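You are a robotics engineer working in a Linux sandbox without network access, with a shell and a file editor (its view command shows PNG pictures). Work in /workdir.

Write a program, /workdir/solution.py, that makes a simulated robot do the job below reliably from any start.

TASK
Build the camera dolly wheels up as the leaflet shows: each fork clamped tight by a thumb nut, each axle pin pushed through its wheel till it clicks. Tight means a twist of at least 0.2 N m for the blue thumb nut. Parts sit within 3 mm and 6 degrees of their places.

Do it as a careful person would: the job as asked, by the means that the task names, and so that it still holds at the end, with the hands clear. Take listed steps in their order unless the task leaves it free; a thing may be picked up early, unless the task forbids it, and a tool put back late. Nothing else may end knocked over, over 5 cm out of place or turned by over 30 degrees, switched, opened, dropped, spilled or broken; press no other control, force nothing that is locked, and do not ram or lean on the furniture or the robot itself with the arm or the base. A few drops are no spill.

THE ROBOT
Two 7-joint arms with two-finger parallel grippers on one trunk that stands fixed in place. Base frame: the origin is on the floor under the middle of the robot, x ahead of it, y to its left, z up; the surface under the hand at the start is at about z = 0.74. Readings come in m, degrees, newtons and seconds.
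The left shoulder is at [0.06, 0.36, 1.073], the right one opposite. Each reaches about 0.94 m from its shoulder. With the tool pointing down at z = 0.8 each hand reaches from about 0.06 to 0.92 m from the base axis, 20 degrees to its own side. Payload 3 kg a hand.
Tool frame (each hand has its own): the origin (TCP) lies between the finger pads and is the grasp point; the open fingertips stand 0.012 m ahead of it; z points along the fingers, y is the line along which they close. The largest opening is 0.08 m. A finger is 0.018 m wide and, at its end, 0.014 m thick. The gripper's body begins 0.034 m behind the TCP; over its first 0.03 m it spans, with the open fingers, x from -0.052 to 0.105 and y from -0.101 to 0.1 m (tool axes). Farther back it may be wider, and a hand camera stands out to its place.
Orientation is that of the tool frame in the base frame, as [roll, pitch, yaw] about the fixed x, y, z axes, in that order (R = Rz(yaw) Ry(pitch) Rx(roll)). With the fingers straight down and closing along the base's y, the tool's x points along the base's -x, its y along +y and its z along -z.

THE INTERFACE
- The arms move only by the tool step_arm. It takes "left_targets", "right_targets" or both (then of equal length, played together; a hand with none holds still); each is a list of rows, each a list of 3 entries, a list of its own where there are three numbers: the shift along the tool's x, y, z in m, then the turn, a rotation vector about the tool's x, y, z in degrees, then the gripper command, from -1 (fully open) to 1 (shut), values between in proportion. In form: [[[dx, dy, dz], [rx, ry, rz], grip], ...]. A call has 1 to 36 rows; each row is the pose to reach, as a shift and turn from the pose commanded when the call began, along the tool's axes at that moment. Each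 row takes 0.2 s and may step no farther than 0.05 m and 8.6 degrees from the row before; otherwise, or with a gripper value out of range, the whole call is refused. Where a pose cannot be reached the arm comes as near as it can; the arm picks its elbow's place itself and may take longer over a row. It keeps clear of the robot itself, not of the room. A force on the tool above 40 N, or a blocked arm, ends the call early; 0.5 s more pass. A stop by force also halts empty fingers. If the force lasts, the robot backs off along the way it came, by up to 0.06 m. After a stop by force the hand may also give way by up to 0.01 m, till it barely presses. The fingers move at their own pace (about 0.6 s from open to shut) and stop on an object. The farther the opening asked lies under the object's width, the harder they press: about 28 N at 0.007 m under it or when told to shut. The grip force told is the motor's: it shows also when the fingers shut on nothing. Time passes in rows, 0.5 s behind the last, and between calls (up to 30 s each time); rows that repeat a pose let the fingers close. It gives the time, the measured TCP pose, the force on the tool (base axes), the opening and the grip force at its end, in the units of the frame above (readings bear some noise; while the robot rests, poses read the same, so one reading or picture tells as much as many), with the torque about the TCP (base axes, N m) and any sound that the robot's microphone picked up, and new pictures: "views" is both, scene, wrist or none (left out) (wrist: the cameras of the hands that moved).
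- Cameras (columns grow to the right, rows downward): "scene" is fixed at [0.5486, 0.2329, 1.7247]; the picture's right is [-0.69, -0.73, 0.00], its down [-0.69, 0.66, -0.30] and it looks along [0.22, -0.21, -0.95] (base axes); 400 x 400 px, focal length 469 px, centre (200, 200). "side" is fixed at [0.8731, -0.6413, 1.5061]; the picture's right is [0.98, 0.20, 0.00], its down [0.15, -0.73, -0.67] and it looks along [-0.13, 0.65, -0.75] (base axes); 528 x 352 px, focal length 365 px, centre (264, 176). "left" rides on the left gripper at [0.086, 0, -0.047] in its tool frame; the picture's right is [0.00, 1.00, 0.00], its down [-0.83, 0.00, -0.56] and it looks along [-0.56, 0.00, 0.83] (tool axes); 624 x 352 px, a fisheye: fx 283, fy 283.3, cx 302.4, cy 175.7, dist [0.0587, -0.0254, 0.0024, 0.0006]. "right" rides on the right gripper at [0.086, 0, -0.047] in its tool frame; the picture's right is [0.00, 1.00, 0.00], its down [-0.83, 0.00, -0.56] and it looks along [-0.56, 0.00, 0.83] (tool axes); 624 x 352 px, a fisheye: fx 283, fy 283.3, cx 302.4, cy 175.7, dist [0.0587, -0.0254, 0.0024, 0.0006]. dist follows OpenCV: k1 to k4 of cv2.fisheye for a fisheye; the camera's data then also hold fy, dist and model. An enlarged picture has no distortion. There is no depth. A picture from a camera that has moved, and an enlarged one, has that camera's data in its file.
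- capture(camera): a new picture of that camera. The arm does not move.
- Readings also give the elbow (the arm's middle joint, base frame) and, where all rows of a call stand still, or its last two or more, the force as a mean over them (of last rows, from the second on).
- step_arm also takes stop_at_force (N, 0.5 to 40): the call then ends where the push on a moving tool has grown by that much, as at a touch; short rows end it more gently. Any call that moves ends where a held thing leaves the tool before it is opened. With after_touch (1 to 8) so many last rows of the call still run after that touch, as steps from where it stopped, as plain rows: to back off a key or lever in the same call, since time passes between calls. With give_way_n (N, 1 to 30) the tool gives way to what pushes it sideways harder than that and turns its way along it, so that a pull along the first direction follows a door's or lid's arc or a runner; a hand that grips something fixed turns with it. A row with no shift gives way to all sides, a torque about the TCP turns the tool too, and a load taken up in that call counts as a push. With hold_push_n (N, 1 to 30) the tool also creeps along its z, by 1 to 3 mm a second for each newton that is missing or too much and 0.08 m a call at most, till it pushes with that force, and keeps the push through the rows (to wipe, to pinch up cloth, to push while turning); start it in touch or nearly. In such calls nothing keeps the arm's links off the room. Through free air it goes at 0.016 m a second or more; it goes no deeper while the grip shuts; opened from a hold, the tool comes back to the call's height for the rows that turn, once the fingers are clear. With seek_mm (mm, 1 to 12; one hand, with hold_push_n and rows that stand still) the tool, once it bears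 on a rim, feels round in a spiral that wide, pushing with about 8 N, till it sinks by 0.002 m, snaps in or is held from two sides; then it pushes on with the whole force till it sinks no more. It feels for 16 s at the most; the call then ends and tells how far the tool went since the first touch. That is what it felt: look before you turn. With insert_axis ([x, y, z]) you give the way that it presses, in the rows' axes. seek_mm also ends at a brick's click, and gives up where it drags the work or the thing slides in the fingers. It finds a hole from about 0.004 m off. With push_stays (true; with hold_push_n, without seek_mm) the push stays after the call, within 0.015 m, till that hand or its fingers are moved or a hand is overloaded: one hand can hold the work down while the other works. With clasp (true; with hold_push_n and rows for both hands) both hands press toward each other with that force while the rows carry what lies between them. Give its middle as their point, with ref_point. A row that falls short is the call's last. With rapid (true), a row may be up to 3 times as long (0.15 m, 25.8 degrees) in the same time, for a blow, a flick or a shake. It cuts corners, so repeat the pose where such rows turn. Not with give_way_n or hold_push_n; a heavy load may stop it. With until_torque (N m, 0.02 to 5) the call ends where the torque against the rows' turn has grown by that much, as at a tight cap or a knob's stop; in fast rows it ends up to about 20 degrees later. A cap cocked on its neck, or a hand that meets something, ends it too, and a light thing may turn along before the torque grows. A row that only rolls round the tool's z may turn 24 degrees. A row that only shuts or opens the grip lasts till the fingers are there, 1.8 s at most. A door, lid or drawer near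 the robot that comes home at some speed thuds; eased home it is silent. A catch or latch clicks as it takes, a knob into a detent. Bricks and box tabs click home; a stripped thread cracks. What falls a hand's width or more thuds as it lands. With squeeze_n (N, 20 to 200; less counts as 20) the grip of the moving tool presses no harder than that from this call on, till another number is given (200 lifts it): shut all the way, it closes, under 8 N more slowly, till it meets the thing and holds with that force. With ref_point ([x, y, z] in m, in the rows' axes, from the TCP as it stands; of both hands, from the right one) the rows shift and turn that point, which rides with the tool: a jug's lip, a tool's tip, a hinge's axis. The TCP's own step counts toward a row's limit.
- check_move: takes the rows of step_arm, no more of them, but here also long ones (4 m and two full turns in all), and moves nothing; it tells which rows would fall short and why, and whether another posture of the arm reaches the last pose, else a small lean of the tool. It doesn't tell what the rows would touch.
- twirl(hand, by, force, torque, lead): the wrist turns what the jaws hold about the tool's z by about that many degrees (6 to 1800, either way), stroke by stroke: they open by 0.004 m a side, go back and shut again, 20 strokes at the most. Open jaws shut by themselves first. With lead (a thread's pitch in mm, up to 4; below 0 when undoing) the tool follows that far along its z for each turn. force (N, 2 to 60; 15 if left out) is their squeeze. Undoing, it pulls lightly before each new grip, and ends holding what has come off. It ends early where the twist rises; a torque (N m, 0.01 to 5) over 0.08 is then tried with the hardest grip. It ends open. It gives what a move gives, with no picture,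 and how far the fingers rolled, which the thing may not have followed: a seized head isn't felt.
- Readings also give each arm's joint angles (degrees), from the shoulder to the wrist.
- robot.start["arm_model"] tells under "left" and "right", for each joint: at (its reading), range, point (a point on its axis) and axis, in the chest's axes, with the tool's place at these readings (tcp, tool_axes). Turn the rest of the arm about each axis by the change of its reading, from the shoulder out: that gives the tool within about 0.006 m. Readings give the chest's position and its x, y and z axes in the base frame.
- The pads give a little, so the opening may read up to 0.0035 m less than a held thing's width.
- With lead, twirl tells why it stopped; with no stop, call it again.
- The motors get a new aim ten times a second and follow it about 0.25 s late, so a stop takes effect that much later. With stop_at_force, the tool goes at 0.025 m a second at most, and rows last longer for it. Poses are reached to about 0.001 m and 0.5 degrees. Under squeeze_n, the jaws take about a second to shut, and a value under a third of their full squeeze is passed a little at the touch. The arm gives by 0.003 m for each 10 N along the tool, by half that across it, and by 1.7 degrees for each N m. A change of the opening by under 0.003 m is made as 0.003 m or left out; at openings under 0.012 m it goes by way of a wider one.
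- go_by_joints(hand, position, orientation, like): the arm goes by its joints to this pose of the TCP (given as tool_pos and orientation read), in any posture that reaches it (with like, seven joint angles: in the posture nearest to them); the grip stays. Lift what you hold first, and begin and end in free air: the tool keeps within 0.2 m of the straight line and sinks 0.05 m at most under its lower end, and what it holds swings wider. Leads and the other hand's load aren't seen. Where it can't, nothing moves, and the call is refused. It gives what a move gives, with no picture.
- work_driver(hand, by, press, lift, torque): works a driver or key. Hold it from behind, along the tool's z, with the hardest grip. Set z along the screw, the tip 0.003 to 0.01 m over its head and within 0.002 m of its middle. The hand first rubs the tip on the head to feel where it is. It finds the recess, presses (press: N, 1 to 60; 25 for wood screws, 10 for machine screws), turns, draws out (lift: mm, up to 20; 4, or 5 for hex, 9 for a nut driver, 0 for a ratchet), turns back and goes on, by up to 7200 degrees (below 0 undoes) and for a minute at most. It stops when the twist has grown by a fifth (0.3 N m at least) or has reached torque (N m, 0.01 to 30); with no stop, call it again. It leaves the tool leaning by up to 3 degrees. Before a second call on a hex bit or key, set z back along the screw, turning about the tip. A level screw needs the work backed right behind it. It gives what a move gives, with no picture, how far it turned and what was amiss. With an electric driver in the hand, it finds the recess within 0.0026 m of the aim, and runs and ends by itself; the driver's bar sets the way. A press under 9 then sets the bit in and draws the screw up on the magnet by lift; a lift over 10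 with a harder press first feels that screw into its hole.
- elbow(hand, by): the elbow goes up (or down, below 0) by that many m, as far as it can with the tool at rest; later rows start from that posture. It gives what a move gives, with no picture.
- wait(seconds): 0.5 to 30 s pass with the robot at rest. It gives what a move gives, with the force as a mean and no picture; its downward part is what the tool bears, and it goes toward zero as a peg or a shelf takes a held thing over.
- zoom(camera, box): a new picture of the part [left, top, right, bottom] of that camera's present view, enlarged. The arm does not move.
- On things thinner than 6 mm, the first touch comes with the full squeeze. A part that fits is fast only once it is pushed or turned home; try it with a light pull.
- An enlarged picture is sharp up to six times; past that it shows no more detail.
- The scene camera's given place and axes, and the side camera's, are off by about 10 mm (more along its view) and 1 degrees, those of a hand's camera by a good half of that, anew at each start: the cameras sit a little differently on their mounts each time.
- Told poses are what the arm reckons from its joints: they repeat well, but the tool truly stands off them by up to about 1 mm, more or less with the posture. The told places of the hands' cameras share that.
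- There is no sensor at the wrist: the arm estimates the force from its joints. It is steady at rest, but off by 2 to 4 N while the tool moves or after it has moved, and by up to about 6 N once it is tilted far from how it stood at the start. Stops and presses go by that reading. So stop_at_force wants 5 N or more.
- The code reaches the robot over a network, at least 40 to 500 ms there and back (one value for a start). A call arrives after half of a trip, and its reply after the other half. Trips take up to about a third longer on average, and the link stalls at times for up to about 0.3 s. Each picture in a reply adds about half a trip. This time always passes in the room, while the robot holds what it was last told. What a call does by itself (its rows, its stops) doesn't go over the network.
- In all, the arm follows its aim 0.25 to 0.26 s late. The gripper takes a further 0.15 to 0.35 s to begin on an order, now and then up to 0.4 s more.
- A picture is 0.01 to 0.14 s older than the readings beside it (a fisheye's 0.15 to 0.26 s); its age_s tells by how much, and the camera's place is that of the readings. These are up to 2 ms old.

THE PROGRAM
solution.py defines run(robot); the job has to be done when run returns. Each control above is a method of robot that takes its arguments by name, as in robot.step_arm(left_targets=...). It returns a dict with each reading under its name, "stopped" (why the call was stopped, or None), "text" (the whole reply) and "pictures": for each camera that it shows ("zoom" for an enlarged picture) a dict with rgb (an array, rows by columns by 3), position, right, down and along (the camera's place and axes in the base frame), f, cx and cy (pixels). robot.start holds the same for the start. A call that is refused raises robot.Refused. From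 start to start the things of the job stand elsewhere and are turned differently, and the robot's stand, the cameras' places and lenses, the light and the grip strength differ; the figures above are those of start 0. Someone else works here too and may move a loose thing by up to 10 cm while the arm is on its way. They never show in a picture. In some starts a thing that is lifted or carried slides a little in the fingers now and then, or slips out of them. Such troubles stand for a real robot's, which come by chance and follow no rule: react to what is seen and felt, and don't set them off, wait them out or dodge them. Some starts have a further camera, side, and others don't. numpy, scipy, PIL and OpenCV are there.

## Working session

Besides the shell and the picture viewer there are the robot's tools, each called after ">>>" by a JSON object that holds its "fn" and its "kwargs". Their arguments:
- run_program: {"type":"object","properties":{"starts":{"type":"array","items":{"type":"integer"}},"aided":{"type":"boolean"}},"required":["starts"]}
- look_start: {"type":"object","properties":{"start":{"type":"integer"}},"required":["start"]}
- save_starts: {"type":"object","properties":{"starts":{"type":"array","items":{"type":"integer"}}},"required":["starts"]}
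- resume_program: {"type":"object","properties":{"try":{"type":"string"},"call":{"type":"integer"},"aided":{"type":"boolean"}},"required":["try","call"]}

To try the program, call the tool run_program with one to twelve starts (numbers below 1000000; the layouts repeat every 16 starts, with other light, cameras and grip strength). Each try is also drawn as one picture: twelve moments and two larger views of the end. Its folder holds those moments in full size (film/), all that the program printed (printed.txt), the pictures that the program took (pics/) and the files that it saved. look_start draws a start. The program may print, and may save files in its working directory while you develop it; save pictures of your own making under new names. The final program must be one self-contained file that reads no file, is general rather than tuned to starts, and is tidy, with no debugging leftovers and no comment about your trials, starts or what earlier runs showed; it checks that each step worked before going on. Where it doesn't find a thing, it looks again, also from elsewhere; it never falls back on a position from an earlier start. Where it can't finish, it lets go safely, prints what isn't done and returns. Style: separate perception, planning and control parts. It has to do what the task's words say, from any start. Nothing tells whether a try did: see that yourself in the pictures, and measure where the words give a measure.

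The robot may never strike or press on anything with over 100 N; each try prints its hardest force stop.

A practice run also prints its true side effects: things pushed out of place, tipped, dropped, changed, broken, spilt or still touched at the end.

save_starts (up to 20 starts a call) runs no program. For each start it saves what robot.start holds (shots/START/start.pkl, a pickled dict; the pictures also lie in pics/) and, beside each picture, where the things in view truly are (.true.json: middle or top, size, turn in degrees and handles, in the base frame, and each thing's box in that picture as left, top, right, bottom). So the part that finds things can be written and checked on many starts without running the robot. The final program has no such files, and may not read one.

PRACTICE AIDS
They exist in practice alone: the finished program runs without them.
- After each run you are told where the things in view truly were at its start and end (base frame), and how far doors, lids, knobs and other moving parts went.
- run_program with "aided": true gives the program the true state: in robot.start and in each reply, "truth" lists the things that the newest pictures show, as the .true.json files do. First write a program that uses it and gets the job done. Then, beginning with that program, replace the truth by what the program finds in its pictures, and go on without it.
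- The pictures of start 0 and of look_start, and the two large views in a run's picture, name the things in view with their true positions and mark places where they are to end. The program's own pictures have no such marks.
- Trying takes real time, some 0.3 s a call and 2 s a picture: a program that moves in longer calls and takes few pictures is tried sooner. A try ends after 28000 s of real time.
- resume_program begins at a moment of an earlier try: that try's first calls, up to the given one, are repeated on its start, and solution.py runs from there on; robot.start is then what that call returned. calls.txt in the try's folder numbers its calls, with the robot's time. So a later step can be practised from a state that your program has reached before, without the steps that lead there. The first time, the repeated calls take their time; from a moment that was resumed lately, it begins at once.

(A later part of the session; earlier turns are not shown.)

>>> {"fn": "run_program", "kwargs": {"starts": [49,51,52,53,54,56,57,58,59,60,61,62]}}

```text
start 49: the program ran to its end; ended at 1440 s after 608 calls; force stops 0; side effects: none; picture: runs/037_start49/film.png
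truly, at the start (base frame, m): dolly deck middle [0.766, -0.017, 0.75], turned -87.0 degrees; wheel fork middle [0.597, 0.013, 0.761], turned 92.0 degrees; dolly wheel middle [0.833, 0.288, 0.771], turned -172.0 degrees; wheel fork middle [0.622, 0.127, 0.761], turned 79.0 degrees; dolly wheel middle [0.839, 0.238, 0.771], turned -172.0 degrees; wheel fork middle [0.593, -0.106, 0.761], turned -89.0 degrees; dolly wheel middle [0.909, -0.292, 0.771], turned -180.0 degrees; wheel fork middle [0.628, -0.216, 0.761], turned -78.0 degrees; dolly wheel middle [0.91, -0.342, 0.771], turned -180.0 degrees; blue thumb nut middle [0.594, 0.209, 0.748], turned -120.0 degrees; axle pin middle [0.727, 0.254, 0.756], turned -145.0 degrees; blue thumb nut middle [0.661, 0.28, 0.748], turned -76.0 degrees; axle pin middle [0.768, 0.259, 0.756], turned -145.0 degrees; blue thumb nut middle [0.701, -0.388, 0.748], turned -98.0 degrees; axle pin middle [0.8, -0.324, 0.756], turned -150.0 degrees; blue thumb nut middle [0.733, -0.283, 0.748], turned -68.0 degrees
truly, at the end (base frame, m): dolly deck middle [0.69, -0.053, 0.75], turned -70.0 degrees; wheel fork middle [0.607, 0.0, 0.769], turned -71.0 degrees; dolly wheel middle [0.598, 0.026, 0.78], turned 19.0 degrees; wheel fork middle [0.72, 0.041, 0.769], turned -71.0 degrees; dolly wheel middle [0.712, 0.066, 0.78], turned 20.0 degrees; wheel fork middle [0.661, -0.147, 0.769], turned 109.0 degrees; dolly wheel middle [0.67, -0.172, 0.78], turned -159.0 degrees; wheel fork middle [0.774, -0.106, 0.769], turned 109.0 degrees; dolly wheel middle [0.783, -0.131, 0.78], turned -159.0 degrees; blue thumb nut middle [0.617, -0.027, 0.761], turned -101.0 degrees; axle pin middle [0.596, 0.031, 0.78], turned -177.0 degrees; blue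 thumb nut middle [0.73, 0.014, 0.761], turned -76.0 degrees; axle pin middle [0.71, 0.072, 0.78], turned 17.0 degrees; blue thumb nut middle [0.651, -0.121, 0.761], turned 86.0 degrees; axle pin middle [0.673, -0.178, 0.78], turned 26.0 degrees; blue thumb nut middle [0.764, -0.08, 0.761], turned 125.0 degrees

start 51: the program ran to its end; ended at 1714 s after 870 calls; force stops 0; side effects: none; picture: runs/037_start51/film.png
truly, at the start (base frame, m): dolly deck middle [0.787, -0.02, 0.75], turned -76.0 degrees; wheel fork middle [0.604, 0.033, 0.761], turned 88.0 degrees; dolly wheel middle [0.919, 0.227, 0.771], turned 168.0 degrees; wheel fork middle [0.618, 0.162, 0.761], turned 98.0 degrees; dolly wheel middle [0.908, 0.178, 0.771], turned 168.0 degrees; wheel fork middle [0.615, -0.099, 0.761], turned -80.0 degrees; dolly wheel middle [0.857, -0.303, 0.771], turned 159.0 degrees; wheel fork middle [0.632, -0.208, 0.761], turned -88.0 degrees; dolly wheel middle [0.839, -0.35, 0.771], turned 159.0 degrees; blue thumb nut middle [0.721, 0.287, 0.748], turned -72.0 degrees; axle pin middle [0.807, 0.231, 0.756], turned -164.0 degrees; blue thumb nut middle [0.697, 0.16, 0.748], turned -85.0 degrees; axle pin middle [0.848, 0.221, 0.756], turned -164.0 degrees; blue thumb nut middle [0.635, -0.362, 0.748], turned -98.0 degrees; axle pin middle [0.744, -0.291, 0.756], turned -172.0 degrees; blue thumb nut middle [0.605, -0.289, 0.748], turned -120.0 degrees
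truly, at the end (base frame, m): dolly deck middle [0.673, -0.014, 0.75], turned -114.0 degrees; wheel fork middle [0.651, 0.082, 0.769], turned -112.0 degrees; dolly wheel middle [0.77, 0.057, 0.78], turned -23.0 degrees; wheel fork middle [0.76, 0.033, 0.769], turned -115.0 degrees; dolly wheel middle [0.662, 0.106, 0.78], turned 155.0 degrees; wheel fork middle [0.586, -0.061, 0.769], turned 65.0 degrees; dolly wheel middle [0.684, -0.134, 0.78], turned -26.0 degrees; wheel fork middle [0.695, -0.11, 0.769], turned 66.0 degrees; dolly wheel middle [0.576, -0.085, 0.78], turned -23.0 degrees; blue thumb nut middle [0.639, 0.056, 0.761], turned -117.0 degrees; axle pin middle [0.665, 0.112, 0.78], turned 149.0 degrees; blue thumb nut middle [0.748, 0.007, 0.761], turned -21.0 degrees; axle pin middle [0.773, 0.063, 0.781], turned -26.0 degrees; blue thumb nut middle [0.707, -0.084, 0.761], turned -17.0 degrees; axle pin middle [0.573, -0.091, 0.78], turned -21.0 degrees; blue thumb nut middle [0.598, -0.035, 0.761], turned 16.0 degrees
The nut at the near left site is as tight as the pads get it; its twist was not felt.
Looking again: a nut slipped from the fingers.
Looking again: a nut slipped from the fingers.

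start 52: the program ran to its end; ended at 1365 s after 685 calls; force stops 0; side effects: none; picture: runs/037_start52/film.png
truly, at the start (base frame, m): dolly deck middle [0.809, -0.071, 0.75], turned -94.0 degrees; wheel fork middle [0.634, 0.027, 0.761], turned 82.0 degrees; dolly wheel middle [0.847, 0.251, 0.771], turned -165.0 degrees; wheel fork middle [0.649, 0.143, 0.761], turned 63.0 degrees; dolly wheel middle [0.859, 0.203, 0.771], turned -165.0 degrees; wheel fork middle [0.67, -0.088, 0.761], turned -95.0 degrees; dolly wheel middle [0.875, -0.299, 0.771], turned 177.0 degrees; wheel fork middle [0.641, -0.206, 0.761], turned -117.0 degrees; dolly wheel middle [0.873, -0.349, 0.771], turned 177.0 degrees; blue thumb nut middle [0.644, 0.291, 0.748], turned -64.0 degrees; axle pin middle [0.746, 0.204, 0.756], turned -137.0 degrees; blue thumb nut middle [0.627, 0.228, 0.748], turned -77.0 degrees; axle pin middle [0.787, 0.214, 0.756], turned -137.0 degrees; blue thumb nut middle [0.708, -0.395, 0.748], turned -97.0 degrees; axle pin middle [0.764, -0.323, 0.756], turned -153.0 degrees; blue thumb nut middle [0.705, -0.302, 0.748], turned -101.0 degrees
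truly, at the end (base frame, m): dolly deck middle [0.671, -0.045, 0.75], turned -104.0 degrees; wheel fork middle [0.63, 0.046, 0.769], turned -102.0 degrees; dolly wheel middle [0.637, 0.072, 0.78], turned -14.0 degrees; wheel fork middle [0.747, 0.018, 0.769], turned -103.0 degrees; dolly wheel middle [0.753, 0.043, 0.78], turned -14.0 degrees; wheel fork middle [0.594, -0.106, 0.769], turned 75.0 degrees; dolly wheel middle [0.589, -0.132, 0.78], turned 168.0 degrees; wheel fork middle [0.711, -0.135, 0.769], turned 78.0 degrees; dolly wheel middle [0.705, -0.16, 0.78], turned 167.0 degrees; blue thumb nut middle [0.741, -0.01, 0.761], turned -91.0 degrees; axle pin middle [0.638, 0.078, 0.78], turned 160.0 degrees; blue thumb nut middle [0.624, 0.018, 0.761], turned -107.0 degrees; axle pin middle [0.755, 0.05, 0.78], turned -13.0 degrees; blue thumb nut middle [0.601, -0.079, 0.761], turned 45.0 degrees; axle pin middle [0.703, -0.167, 0.781], turned -52.0 degrees; blue thumb nut middle [0.717, -0.107, 0.761], turned 30.0 degrees
Looking again: a wheel slipped from the fingers.

start 53: the program ran to its end; ended at 2053 s after 823 calls; force stops 0; side effects: none; picture: runs/037_start53/film.png
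truly, at the start (base frame, m): dolly deck middle [0.77, -0.005, 0.75], turned -97.0 degrees; wheel fork middle [0.608, 0.018, 0.761], turned 86.0 degrees; dolly wheel middle [0.886, 0.231, 0.771], turned 161.0 degrees; wheel fork middle [0.618, 0.142, 0.761], turned 83.0 degrees; dolly wheel middle [0.869, 0.185, 0.771], turned 161.0 degrees; wheel fork middle [0.62, -0.109, 0.761], turned -89.0 degrees; dolly wheel middle [0.829, -0.205, 0.771], turned -142.0 degrees; wheel fork middle [0.662, -0.229, 0.761], turned -100.0 degrees; dolly wheel middle [0.861, -0.244, 0.771], turned -142.0 degrees; blue thumb nut middle [0.61, 0.235, 0.748], turned -117.0 degrees; axle pin middle [0.775, 0.249, 0.756], turned -171.0 degrees; blue thumb nut middle [0.658, 0.263, 0.748], turned -100.0 degrees; axle pin middle [0.815, 0.234, 0.756], turned -171.0 degrees; blue thumb nut middle [0.721, -0.4, 0.748], turned -63.0 degrees; axle pin middle [0.762, -0.296, 0.756], turned -113.0 degrees; blue thumb nut middle [0.672, -0.303, 0.748], turned -91.0 degrees
truly, at the end (base frame, m): dolly deck middle [0.738, -0.173, 0.75], turned -65.0 degrees; wheel fork middle [0.65, -0.128, 0.769], turned -66.0 degrees; dolly wheel middle [0.747, -0.052, 0.779], turned -154.0 degrees; wheel fork middle [0.759, -0.077, 0.769], turned -65.0 degrees; dolly wheel middle [0.638, -0.104, 0.78], turned -153.0 degrees; wheel fork middle [0.717, -0.269, 0.769], turned 115.0 degrees; dolly wheel middle [0.728, -0.293, 0.78], turned 25.0 degrees; wheel fork middle [0.826, -0.218, 0.769], turned 115.0 degrees; dolly wheel middle [0.837, -0.242, 0.78], turned 25.0 degrees; blue thumb nut middle [0.663, -0.153, 0.761], turned -114.0 degrees; axle pin middle [0.639, 0.239, 0.748], turned -173.0 degrees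; blue thumb nut middle [0.771, -0.102, 0.761], turned -88.0 degrees; axle pin middle [0.604, 0.004, 0.767], turned 103.0 degrees; blue thumb nut middle [0.705, -0.244, 0.761], turned 130.0 degrees; axle pin middle [0.731, -0.299, 0.78], turned 26.0 degrees; blue thumb nut middle [0.814, -0.193, 0.761], turned 97.0 degrees
Looking again: the left arm was stopped: stopped in row 4 (left hand): the held thing left the tool; the commanded pose is now the measured one.
Looking again: a fork slipped from the fingers.
Looking again: the pin has swung in the fingers.
Looking again: no pin is seen at the near left site.
Looking again: the pin has swung in the fingers.
Looking again: no pin is seen at the near left site.
Looking again: the deck was not found.
Looking again: the deck was not found.
Looking again: the deck was not found.
Looking again: the deck was not found.
Looking again: the deck was not found.
Looking again: the deck was not found.
Looking again: the deck was not found.
Looking again: the deck was not found.
Looking again: the deck was not found.
Looking again: the deck was not found.
Not done at the near left site: pin.
Not done at the far left site: pin.

start 54: the program ran to its end; ended at 1421 s after 705 calls; force stops 0; side effects: none; picture: runs/037_start54/film.png
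truly, at the start (base frame, m): dolly deck middle [0.819, -0.032, 0.75], turned -62.0 degrees; wheel fork middle [0.641, 0.021, 0.761], turned 90.0 degrees; dolly wheel middle [0.855, 0.286, 0.771], turned -166.0 degrees; wheel fork middle [0.596, 0.153, 0.761], turned 89.0 degrees; dolly wheel middle [0.865, 0.237, 0.771], turned -166.0 degrees; wheel fork middle [0.625, -0.088, 0.761], turned -91.0 degrees; dolly wheel middle [0.843, -0.269, 0.771], turned -174.0 degrees; wheel fork middle [0.609, -0.205, 0.761], turned -75.0 degrees; dolly wheel middle [0.849, -0.319, 0.771], turned -174.0 degrees; blue thumb nut middle [0.615, 0.284, 0.748], turned -92.0 degrees; axle pin middle [0.752, 0.241, 0.756], turned -138.0 degrees; blue thumb nut middle [0.685, 0.191, 0.748], turned -87.0 degrees; axle pin middle [0.793, 0.25, 0.756], turned -138.0 degrees; blue thumb nut middle [0.623, -0.307, 0.748], turned -108.0 degrees; axle pin middle [0.737, -0.31, 0.756], turned -145.0 degrees; blue thumb nut middle [0.671, -0.344, 0.748], turned -96.0 degrees
truly, at the end (base frame, m): dolly deck middle [0.699, 0.019, 0.75], turned -110.0 degrees; wheel fork middle [0.67, 0.113, 0.769], turned -111.0 degrees; dolly wheel middle [0.678, 0.138, 0.78], turned -19.0 degrees; wheel fork middle [0.783, 0.071, 0.769], turned -112.0 degrees; dolly wheel middle [0.792, 0.096, 0.78], turned -20.0 degrees; wheel fork middle [0.616, -0.034, 0.769], turned 70.0 degrees; dolly wheel middle [0.606, -0.058, 0.78], turned -21.0 degrees; wheel fork middle [0.728, -0.075, 0.769], turned 71.0 degrees; dolly wheel middle [0.719, -0.1, 0.78], turned -27.0 degrees; blue thumb nut middle [0.66, 0.087, 0.761], turned -133.0 degrees; axle pin middle [0.68, 0.145, 0.78], turned 160.0 degrees; blue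 thumb nut middle [0.773, 0.045, 0.761], turned 102.0 degrees; axle pin middle [0.794, 0.102, 0.78], turned -23.0 degrees; blue thumb nut middle [0.626, -0.007, 0.761], turned 30.0 degrees; axle pin middle [0.604, -0.064, 0.78], turned -16.0 degrees; blue thumb nut middle [0.738, -0.049, 0.761], turned 53.0 degrees
Looking again: a nut slipped from the fingers.

start 56: the program ran to its end; ended at 1425 s after 589 calls; force stops 0; side effects: none; picture: runs/037_start56/film.png
truly, at the start (base frame, m): dolly deck middle [0.805, 0.005, 0.75], turned -109.0 degrees; wheel fork middle [0.598, 0.026, 0.761], turned 98.0 degrees; dolly wheel middle [0.861, 0.26, 0.771], turned 150.0 degrees; wheel fork middle [0.632, 0.141, 0.761], turned 107.0 degrees; dolly wheel middle [0.835, 0.217, 0.771], turned 150.0 degrees; wheel fork middle [0.62, -0.105, 0.761], turned -80.0 degrees; dolly wheel middle [0.84, -0.258, 0.771], turned 176.0 degrees; wheel fork middle [0.613, -0.212, 0.761], turned -85.0 degrees; dolly wheel middle [0.838, -0.308, 0.771], turned 176.0 degrees; blue thumb nut middle [0.615, 0.249, 0.748], turned -115.0 degrees; axle pin middle [0.756, 0.299, 0.756], turned 178.0 degrees; blue thumb nut middle [0.664, 0.267, 0.748], turned -84.0 degrees; axle pin middle [0.791, 0.277, 0.756], turned 178.0 degrees; blue thumb nut middle [0.622, -0.296, 0.748], turned -99.0 degrees; axle pin middle [0.729, -0.28, 0.756], turned -154.0 degrees; blue thumb nut middle [0.755, -0.196, 0.748], turned -93.0 degrees
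truly, at the end (base frame, m): dolly deck middle [0.694, -0.05, 0.75], turned -83.0 degrees; wheel fork middle [0.624, 0.02, 0.769], turned -84.0 degrees; dolly wheel middle [0.74, 0.06, 0.78], turned 7.0 degrees; wheel fork middle [0.743, 0.035, 0.769], turned -83.0 degrees; dolly wheel middle [0.62, 0.045, 0.78], turned 8.0 degrees; wheel fork middle [0.644, -0.135, 0.769], turned 95.0 degrees; dolly wheel middle [0.766, -0.146, 0.78], turned 4.0 degrees; wheel fork middle [0.763, -0.12, 0.769], turned 97.0 degrees; dolly wheel middle [0.648, -0.162, 0.78], turned 9.0 degrees; blue thumb nut middle [0.628, -0.008, 0.761], turned -112.0 degrees; axle pin middle [0.739, 0.067, 0.78], turned 12.0 degrees; blue thumb nut middle [0.747, 0.007, 0.761], turned -74.0 degrees; axle pin middle [0.619, 0.052, 0.78], turned -173.0 degrees; blue thumb nut middle [0.64, -0.108, 0.761], turned 78.0 degrees; axle pin middle [0.649, -0.168, 0.78], turned -173.0 degrees; blue thumb nut middle [0.759, -0.093, 0.761], turned 121.0 degrees
Looking again: a fork is no longer where it was.

start 57: the program ran to its end; ended at 1079 s after 579 calls; force stops 0; side effects: none; picture: runs/037_start57/film.png
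truly, at the start (base frame, m): dolly deck middle [0.792, 0.001, 0.75], turned -73.0 degrees; wheel fork middle [0.624, 0.044, 0.761], turned 91.0 degrees; dolly wheel middle [0.85, 0.281, 0.771], turned -178.0 degrees; wheel fork middle [0.593, 0.165, 0.761], turned 97.0 degrees; dolly wheel middle [0.851, 0.231, 0.771], turned -178.0 degrees; wheel fork middle [0.591, -0.104, 0.761], turned -86.0 degrees; dolly wheel middle [0.858, -0.273, 0.771], turned 147.0 degrees; wheel fork middle [0.666, -0.229, 0.761], turned -90.0 degrees; dolly wheel middle [0.832, -0.316, 0.771], turned 147.0 degrees; blue thumb nut middle [0.591, 0.26, 0.748], turned -87.0 degrees; axle pin middle [0.74, 0.257, 0.756], turned -150.0 degrees; blue thumb nut middle [0.679, 0.295, 0.748], turned -85.0 degrees; axle pin middle [0.782, 0.258, 0.756], turned -150.0 degrees; blue thumb nut middle [0.664, -0.353, 0.748], turned -65.0 degrees; axle pin middle [0.75, -0.24, 0.756], turned 177.0 degrees; blue thumb nut middle [0.59, -0.266, 0.748], turned -83.0 degrees
truly, at the end (base frame, m): dolly deck middle [0.698, -0.016, 0.75], turned -96.0 degrees; wheel fork middle [0.645, 0.068, 0.769], turned -97.0 degrees; dolly wheel middle [0.647, 0.095, 0.78], turned -4.0 degrees; wheel fork middle [0.765, 0.056, 0.769], turned -103.0 degrees; dolly wheel middle [0.767, 0.082, 0.78], turned -5.0 degrees; wheel fork middle [0.63, -0.088, 0.769], turned 85.0 degrees; dolly wheel middle [0.748, -0.126, 0.78], turned -10.0 degrees; wheel fork middle [0.75, -0.099, 0.769], turned 85.0 degrees; dolly wheel middle [0.628, -0.114, 0.78], turned -5.0 degrees; blue thumb nut middle [0.643, 0.04, 0.761], turned -114.0 degrees; axle pin middle [0.648, 0.101, 0.78], turned 175.0 degrees; blue thumb nut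 middle [0.762, 0.028, 0.761], turned 95.0 degrees; axle pin middle [0.768, 0.089, 0.78], turned 176.0 degrees; blue thumb nut middle [0.633, -0.059, 0.761], turned 83.0 degrees; axle pin middle [0.627, -0.121, 0.78], turned 169.0 degrees; blue thumb nut middle [0.752, -0.071, 0.761], turned 56.0 degrees

start 58: the program ran to its end; ended at 1359 s after 589 calls; force stops 0; side effects: none; picture: runs/037_start58/film.png
truly, at the start (base frame, m): dolly deck middle [0.785, -0.067, 0.75], turned -86.0 degrees; wheel fork middle [0.692, 0.14, 0.761], turned 93.0 degrees; dolly wheel middle [0.913, 0.19, 0.771], turned 167.0 degrees; wheel fork middle [0.599, 0.147, 0.761], turned 105.0 degrees; dolly wheel middle [0.9, 0.142, 0.771], turned 167.0 degrees; wheel fork middle [0.625, -0.093, 0.761], turned -79.0 degrees; dolly wheel middle [0.86, -0.305, 0.771], turned 168.0 degrees; wheel fork middle [0.612, -0.228, 0.761], turned -83.0 degrees; dolly wheel middle [0.85, -0.355, 0.771], turned 168.0 degrees; blue thumb nut middle [0.717, 0.229, 0.748], turned -69.0 degrees; axle pin middle [0.801, 0.197, 0.756], turned -166.0 degrees; blue thumb nut middle [0.796, 0.317, 0.748], turned -57.0 degrees; axle pin middle [0.841, 0.186, 0.756], turned -166.0 degrees; blue thumb nut middle [0.639, -0.366, 0.748], turned -102.0 degrees; axle pin middle [0.746, -0.312, 0.756], turned -163.0 degrees; blue thumb nut middle [0.658, -0.309, 0.748], turned -110.0 degrees
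truly, at the end (base frame, m): dolly deck middle [0.68, -0.097, 0.75], turned -68.0 degrees; wheel fork middle [0.707, -0.002, 0.769], turned -68.0 degrees; dolly wheel middle [0.585, -0.022, 0.78], turned -157.0 degrees; wheel fork middle [0.765, -0.147, 0.769], turned 112.0 degrees; dolly wheel middle [0.696, 0.023, 0.78], turned -157.0 degrees; wheel fork middle [0.653, -0.191, 0.769], turned 111.0 degrees; dolly wheel middle [0.775, -0.171, 0.78], turned 23.0 degrees; wheel fork middle [0.595, -0.046, 0.769], turned -69.0 degrees; dolly wheel middle [0.663, -0.216, 0.78], turned 23.0 degrees; blue thumb nut middle [0.717, -0.028, 0.761], turned -46.0 degrees; axle pin middle [0.582, -0.016, 0.78], turned -163.0 degrees; blue thumb nut middle [0.606, -0.072, 0.761], turned -52.0 degrees; axle pin middle [0.694, 0.028, 0.781], turned 18.0 degrees; blue thumb nut middle [0.643, -0.165, 0.761], turned 71.0 degrees; axle pin middle [0.666, -0.222, 0.78], turned 25.0 degrees; blue thumb nut middle [0.754, -0.121, 0.761], turned 7.0 degrees

start 59: the program ran to its end; ended at 1358 s after 627 calls; force stops 0; side effects: none; picture: runs/037_start59/film.png
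truly, at the start (base frame, m): dolly deck middle [0.759, -0.032, 0.75], turned -92.0 degrees; wheel fork middle [0.604, 0.02, 0.761], turned 90.0 degrees; dolly wheel middle [0.916, 0.284, 0.771], turned -177.0 degrees; wheel fork middle [0.622, 0.144, 0.761], turned 80.0 degrees; dolly wheel middle [0.917, 0.234, 0.771], turned -177.0 degrees; wheel fork middle [0.604, -0.104, 0.761], turned -85.0 degrees; dolly wheel middle [0.855, -0.218, 0.771], turned -166.0 degrees; wheel fork middle [0.627, -0.222, 0.761], turned -90.0 degrees; dolly wheel middle [0.868, -0.266, 0.771], turned -166.0 degrees; blue thumb nut middle [0.62, 0.259, 0.748], turned -84.0 degrees; axle pin middle [0.806, 0.259, 0.756], turned -149.0 degrees; blue thumb nut middle [0.691, 0.266, 0.748], turned -111.0 degrees; axle pin middle [0.848, 0.26, 0.756], turned -149.0 degrees; blue thumb nut middle [0.621, -0.327, 0.748], turned -63.0 degrees; axle pin middle [0.756, -0.273, 0.756], turned -137.0 degrees; blue thumb nut middle [0.747, -0.374, 0.748], turned -120.0 degrees
truly, at the end (base frame, m): dolly deck middle [0.687, -0.026, 0.75], turned -85.0 degrees; wheel fork middle [0.62, 0.046, 0.769], turned -83.0 degrees; dolly wheel middle [0.618, 0.073, 0.78], turned -175.0 degrees; wheel fork middle [0.74, 0.058, 0.769], turned -84.0 degrees; dolly wheel middle [0.738, 0.083, 0.78], turned -175.0 degrees; wheel fork middle [0.635, -0.109, 0.769], turned 95.0 degrees; dolly wheel middle [0.758, -0.125, 0.78], turned -172.0 degrees; wheel fork middle [0.755, -0.098, 0.769], turned 96.0 degrees; dolly wheel middle [0.638, -0.135, 0.78], turned -175.0 degrees; blue thumb nut middle [0.623, 0.018, 0.761], turned -103.0 degrees; axle pin middle [0.618, 0.079, 0.78], turned 174.0 degrees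; blue thumb nut middle [0.743, 0.029, 0.761], turned -51.0 degrees; axle pin middle [0.737, 0.09, 0.78], turned 4.0 degrees; blue thumb nut middle [0.632, -0.082, 0.761], turned 102.0 degrees; axle pin middle [0.639, -0.142, 0.78], turned 10.0 degrees; blue thumb nut middle [0.752, -0.07, 0.761], turned -55.0 degrees
Looking again: a nut slipped from the fingers.
Looking again: a nut slipped from the fingers.

start 60: the program ran to its end; ended at 1441 s after 671 calls; force stops 0; side effects: none; picture: runs/037_start60/film.png
truly, at the start (base frame, m): dolly deck middle [0.812, -0.065, 0.75], turned -75.0 degrees; wheel fork middle [0.615, 0.027, 0.761], turned 98.0 degrees; dolly wheel middle [0.851, 0.295, 0.771], turned -174.0 degrees; wheel fork middle [0.617, 0.138, 0.761], turned 87.0 degrees; dolly wheel middle [0.855, 0.245, 0.771], turned -174.0 degrees; wheel fork middle [0.653, -0.09, 0.761], turned -100.0 degrees; dolly wheel middle [0.876, -0.276, 0.771], turned -165.0 degrees; wheel fork middle [0.629, -0.196, 0.761], turned -90.0 degrees; dolly wheel middle [0.889, -0.324, 0.771], turned -165.0 degrees; blue thumb nut middle [0.607, 0.284, 0.748], turned -106.0 degrees; axle pin middle [0.743, 0.263, 0.756], turned -146.0 degrees; blue thumb nut middle [0.701, 0.169, 0.748], turned -83.0 degrees; axle pin middle [0.785, 0.267, 0.756], turned -146.0 degrees; blue thumb nut middle [0.653, -0.366, 0.748], turned -80.0 degrees; axle pin middle [0.778, -0.333, 0.756], turned -136.0 degrees; blue thumb nut middle [0.635, -0.303, 0.748], turned -66.0 degrees
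truly, at the end (base frame, m): dolly deck middle [0.674, -0.07, 0.75], turned -80.0 degrees; wheel fork middle [0.601, -0.003, 0.769], turned -79.0 degrees; dolly wheel middle [0.597, 0.024, 0.78], turned 9.0 degrees; wheel fork middle [0.719, 0.018, 0.769], turned -81.0 degrees; dolly wheel middle [0.714, 0.045, 0.78], turned 11.0 degrees; wheel fork middle [0.629, -0.157, 0.769], turned 102.0 degrees; dolly wheel middle [0.634, -0.182, 0.78], turned 11.0 degrees; wheel fork middle [0.747, -0.135, 0.769], turned 98.0 degrees; dolly wheel middle [0.752, -0.161, 0.78], turned -169.0 degrees; blue thumb nut middle [0.724, -0.01, 0.761], turned -89.0 degrees; axle pin middle [0.596, 0.029, 0.78], turned -172.0 degrees; blue thumb nut middle [0.606, -0.031, 0.761], turned -50.0 degrees; axle pin middle [0.713, 0.051, 0.78], turned -141.0 degrees; blue thumb nut middle [0.624, -0.13, 0.761], turned 101.0 degrees; axle pin middle [0.636, -0.189, 0.78], turned 171.0 degrees; blue thumb nut middle [0.742, -0.108, 0.761], turned 62.0 degrees
Looking again: a nut slipped from the fingers.

start 61: the program ran to its end; ended at 1204 s after 600 calls; force stops 0; side effects: none; picture: runs/037_start61/film.png
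truly, at the start (base frame, m): dolly deck middle [0.763, -0.013, 0.75], turned -90.0 degrees; wheel fork middle [0.609, 0.011, 0.761], turned 99.0 degrees; dolly wheel middle [0.911, 0.25, 0.771], turned -163.0 degrees; wheel fork middle [0.619, 0.122, 0.761], turned 69.0 degrees; dolly wheel middle [0.925, 0.202, 0.771], turned -163.0 degrees; wheel fork middle [0.618, -0.104, 0.761], turned -84.0 degrees; dolly wheel middle [0.861, -0.254, 0.771], turned -172.0 degrees; wheel fork middle [0.631, -0.208, 0.761], turned -79.0 degrees; dolly wheel middle [0.869, -0.304, 0.771], turned -172.0 degrees; blue thumb nut middle [0.711, 0.311, 0.748], turned -87.0 degrees; axle pin middle [0.811, 0.199, 0.756], turned -135.0 degrees; blue thumb nut middle [0.704, 0.157, 0.748], turned -94.0 degrees; axle pin middle [0.852, 0.21, 0.756], turned -135.0 degrees; blue thumb nut middle [0.697, -0.395, 0.748], turned -93.0 degrees; axle pin middle [0.757, -0.299, 0.756], turned -143.0 degrees; blue thumb nut middle [0.634, -0.301, 0.748], turned -71.0 degrees
truly, at the end (base frame, m): dolly deck middle [0.696, -0.053, 0.75], turned -76.0 degrees; wheel fork middle [0.618, 0.008, 0.769], turned -75.0 degrees; dolly wheel middle [0.611, 0.034, 0.78], turned -165.0 degrees; wheel fork middle [0.735, 0.038, 0.769], turned -76.0 degrees; dolly wheel middle [0.729, 0.063, 0.78], turned 14.0 degrees; wheel fork middle [0.657, -0.143, 0.769], turned 104.0 degrees; dolly wheel middle [0.664, -0.168, 0.78], turned 16.0 degrees; wheel fork middle [0.774, -0.114, 0.769], turned 105.0 degrees; dolly wheel middle [0.781, -0.14, 0.78], turned 15.0 degrees; blue thumb nut middle [0.626, -0.019, 0.761], turned -93.0 degrees; axle pin middle [0.61, 0.04, 0.78], turned 176.0 degrees; blue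 thumb nut middle [0.742, 0.01, 0.761], turned -57.0 degrees; axle pin middle [0.727, 0.07, 0.781], turned -10.0 degrees; blue thumb nut middle [0.766, -0.087, 0.761], turned 100.0 degrees; axle pin middle [0.666, -0.175, 0.78], turned 22.0 degrees; blue thumb nut middle [0.65, -0.116, 0.761], turned 100.0 degrees
Looking again: a nut is no longer where it was.

start 62: the program ran to its end; ended at 1804 s after 734 calls; force stops 0; side effects: none; picture: runs/037_start62/film.png
truly, at the start (base frame, m): dolly deck middle [0.795, -0.013, 0.75], turned -106.0 degrees; wheel fork middle [0.608, 0.018, 0.761], turned 72.0 degrees; dolly wheel middle [0.853, 0.257, 0.771], turned -164.0 degrees; wheel fork middle [0.627, 0.155, 0.761], turned 78.0 degrees; dolly wheel middle [0.865, 0.208, 0.771], turned -164.0 degrees; wheel fork middle [0.593, -0.089, 0.761], turned -99.0 degrees; dolly wheel middle [0.859, -0.268, 0.771], turned 172.0 degrees; wheel fork middle [0.628, -0.193, 0.761], turned -88.0 degrees; dolly wheel middle [0.853, -0.318, 0.771], turned 172.0 degrees; blue thumb nut middle [0.601, 0.271, 0.748], turned -124.0 degrees; axle pin middle [0.751, 0.208, 0.756], turned -137.0 degrees; blue thumb nut middle [0.657, 0.265, 0.748], turned -77.0 degrees; axle pin middle [0.792, 0.218, 0.756], turned -137.0 degrees; blue thumb nut middle [0.652, -0.367, 0.748], turned -115.0 degrees; axle pin middle [0.746, -0.283, 0.756], turned -159.0 degrees; blue thumb nut middle [0.651, -0.31, 0.748], turned -117.0 degrees
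truly, at the end (base frame, m): dolly deck middle [0.676, -0.012, 0.75], turned -108.0 degrees; wheel fork middle [0.643, 0.081, 0.769], turned -109.0 degrees; dolly wheel middle [0.65, 0.106, 0.78], turned -17.0 degrees; wheel fork middle [0.757, 0.044, 0.769], turned -109.0 degrees; dolly wheel middle [0.765, 0.069, 0.78], turned 163.0 degrees; wheel fork middle [0.708, -0.105, 0.769], turned 72.0 degrees; dolly wheel middle [0.7, -0.13, 0.78], turned -18.0 degrees; wheel fork middle [0.594, -0.068, 0.769], turned 70.0 degrees; dolly wheel middle [0.587, -0.093, 0.78], turned -16.0 degrees; blue thumb nut middle [0.634, 0.054, 0.761], turned -169.0 degrees; axle pin middle [0.652, 0.113, 0.78], turned 155.0 degrees; blue thumb nut middle [0.748, 0.017, 0.761], turned -118.0 degrees; axle pin middle [0.767, 0.075, 0.78], turned 162.0 degrees; blue thumb nut middle [0.717, -0.078, 0.761], turned 20.0 degrees; axle pin middle [0.585, -0.099, 0.78], turned 159.0 degrees; blue thumb nut middle [0.603, -0.041, 0.761], turned -10.0 degrees
Looking again: a fork slipped from the fingers.
Looking again: a fork is no longer where it was.
Looking again: the fork has swung in the fingers.
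Looking again: a nut slipped from the fingers.
```

```bash
cd /workdir; ls; ls runs | tail -20; wc -l src/*.py
```

```text
__pycache__
build.sh
dev
lay.py
lg.sh
m1.png
m2.png
mont.py
o1.txt
o2.txt
pics
runs
shots
solution.py
src
src_v1
start0
035_start43
035_start44
035_start46
035_start55
036_start47
036_start48
036_start49
036_start50
037_start49
037_start51
037_start52
037_start53
037_start54
037_start56
037_start57
037_start58
037_start59
037_start60
037_start61
037_start62
  106 src/00_head.py
  242 src/10_shapes.py
  195 src/20_vision.py
  195 src/25_find.py
  167 src/30_planning.py
  189 src/32_grasps.py
   95 src/35_drag.py
  139 src/40_control.py
  228 src/50_lookout.py
  368 src/60_job.py
 1924 total
```

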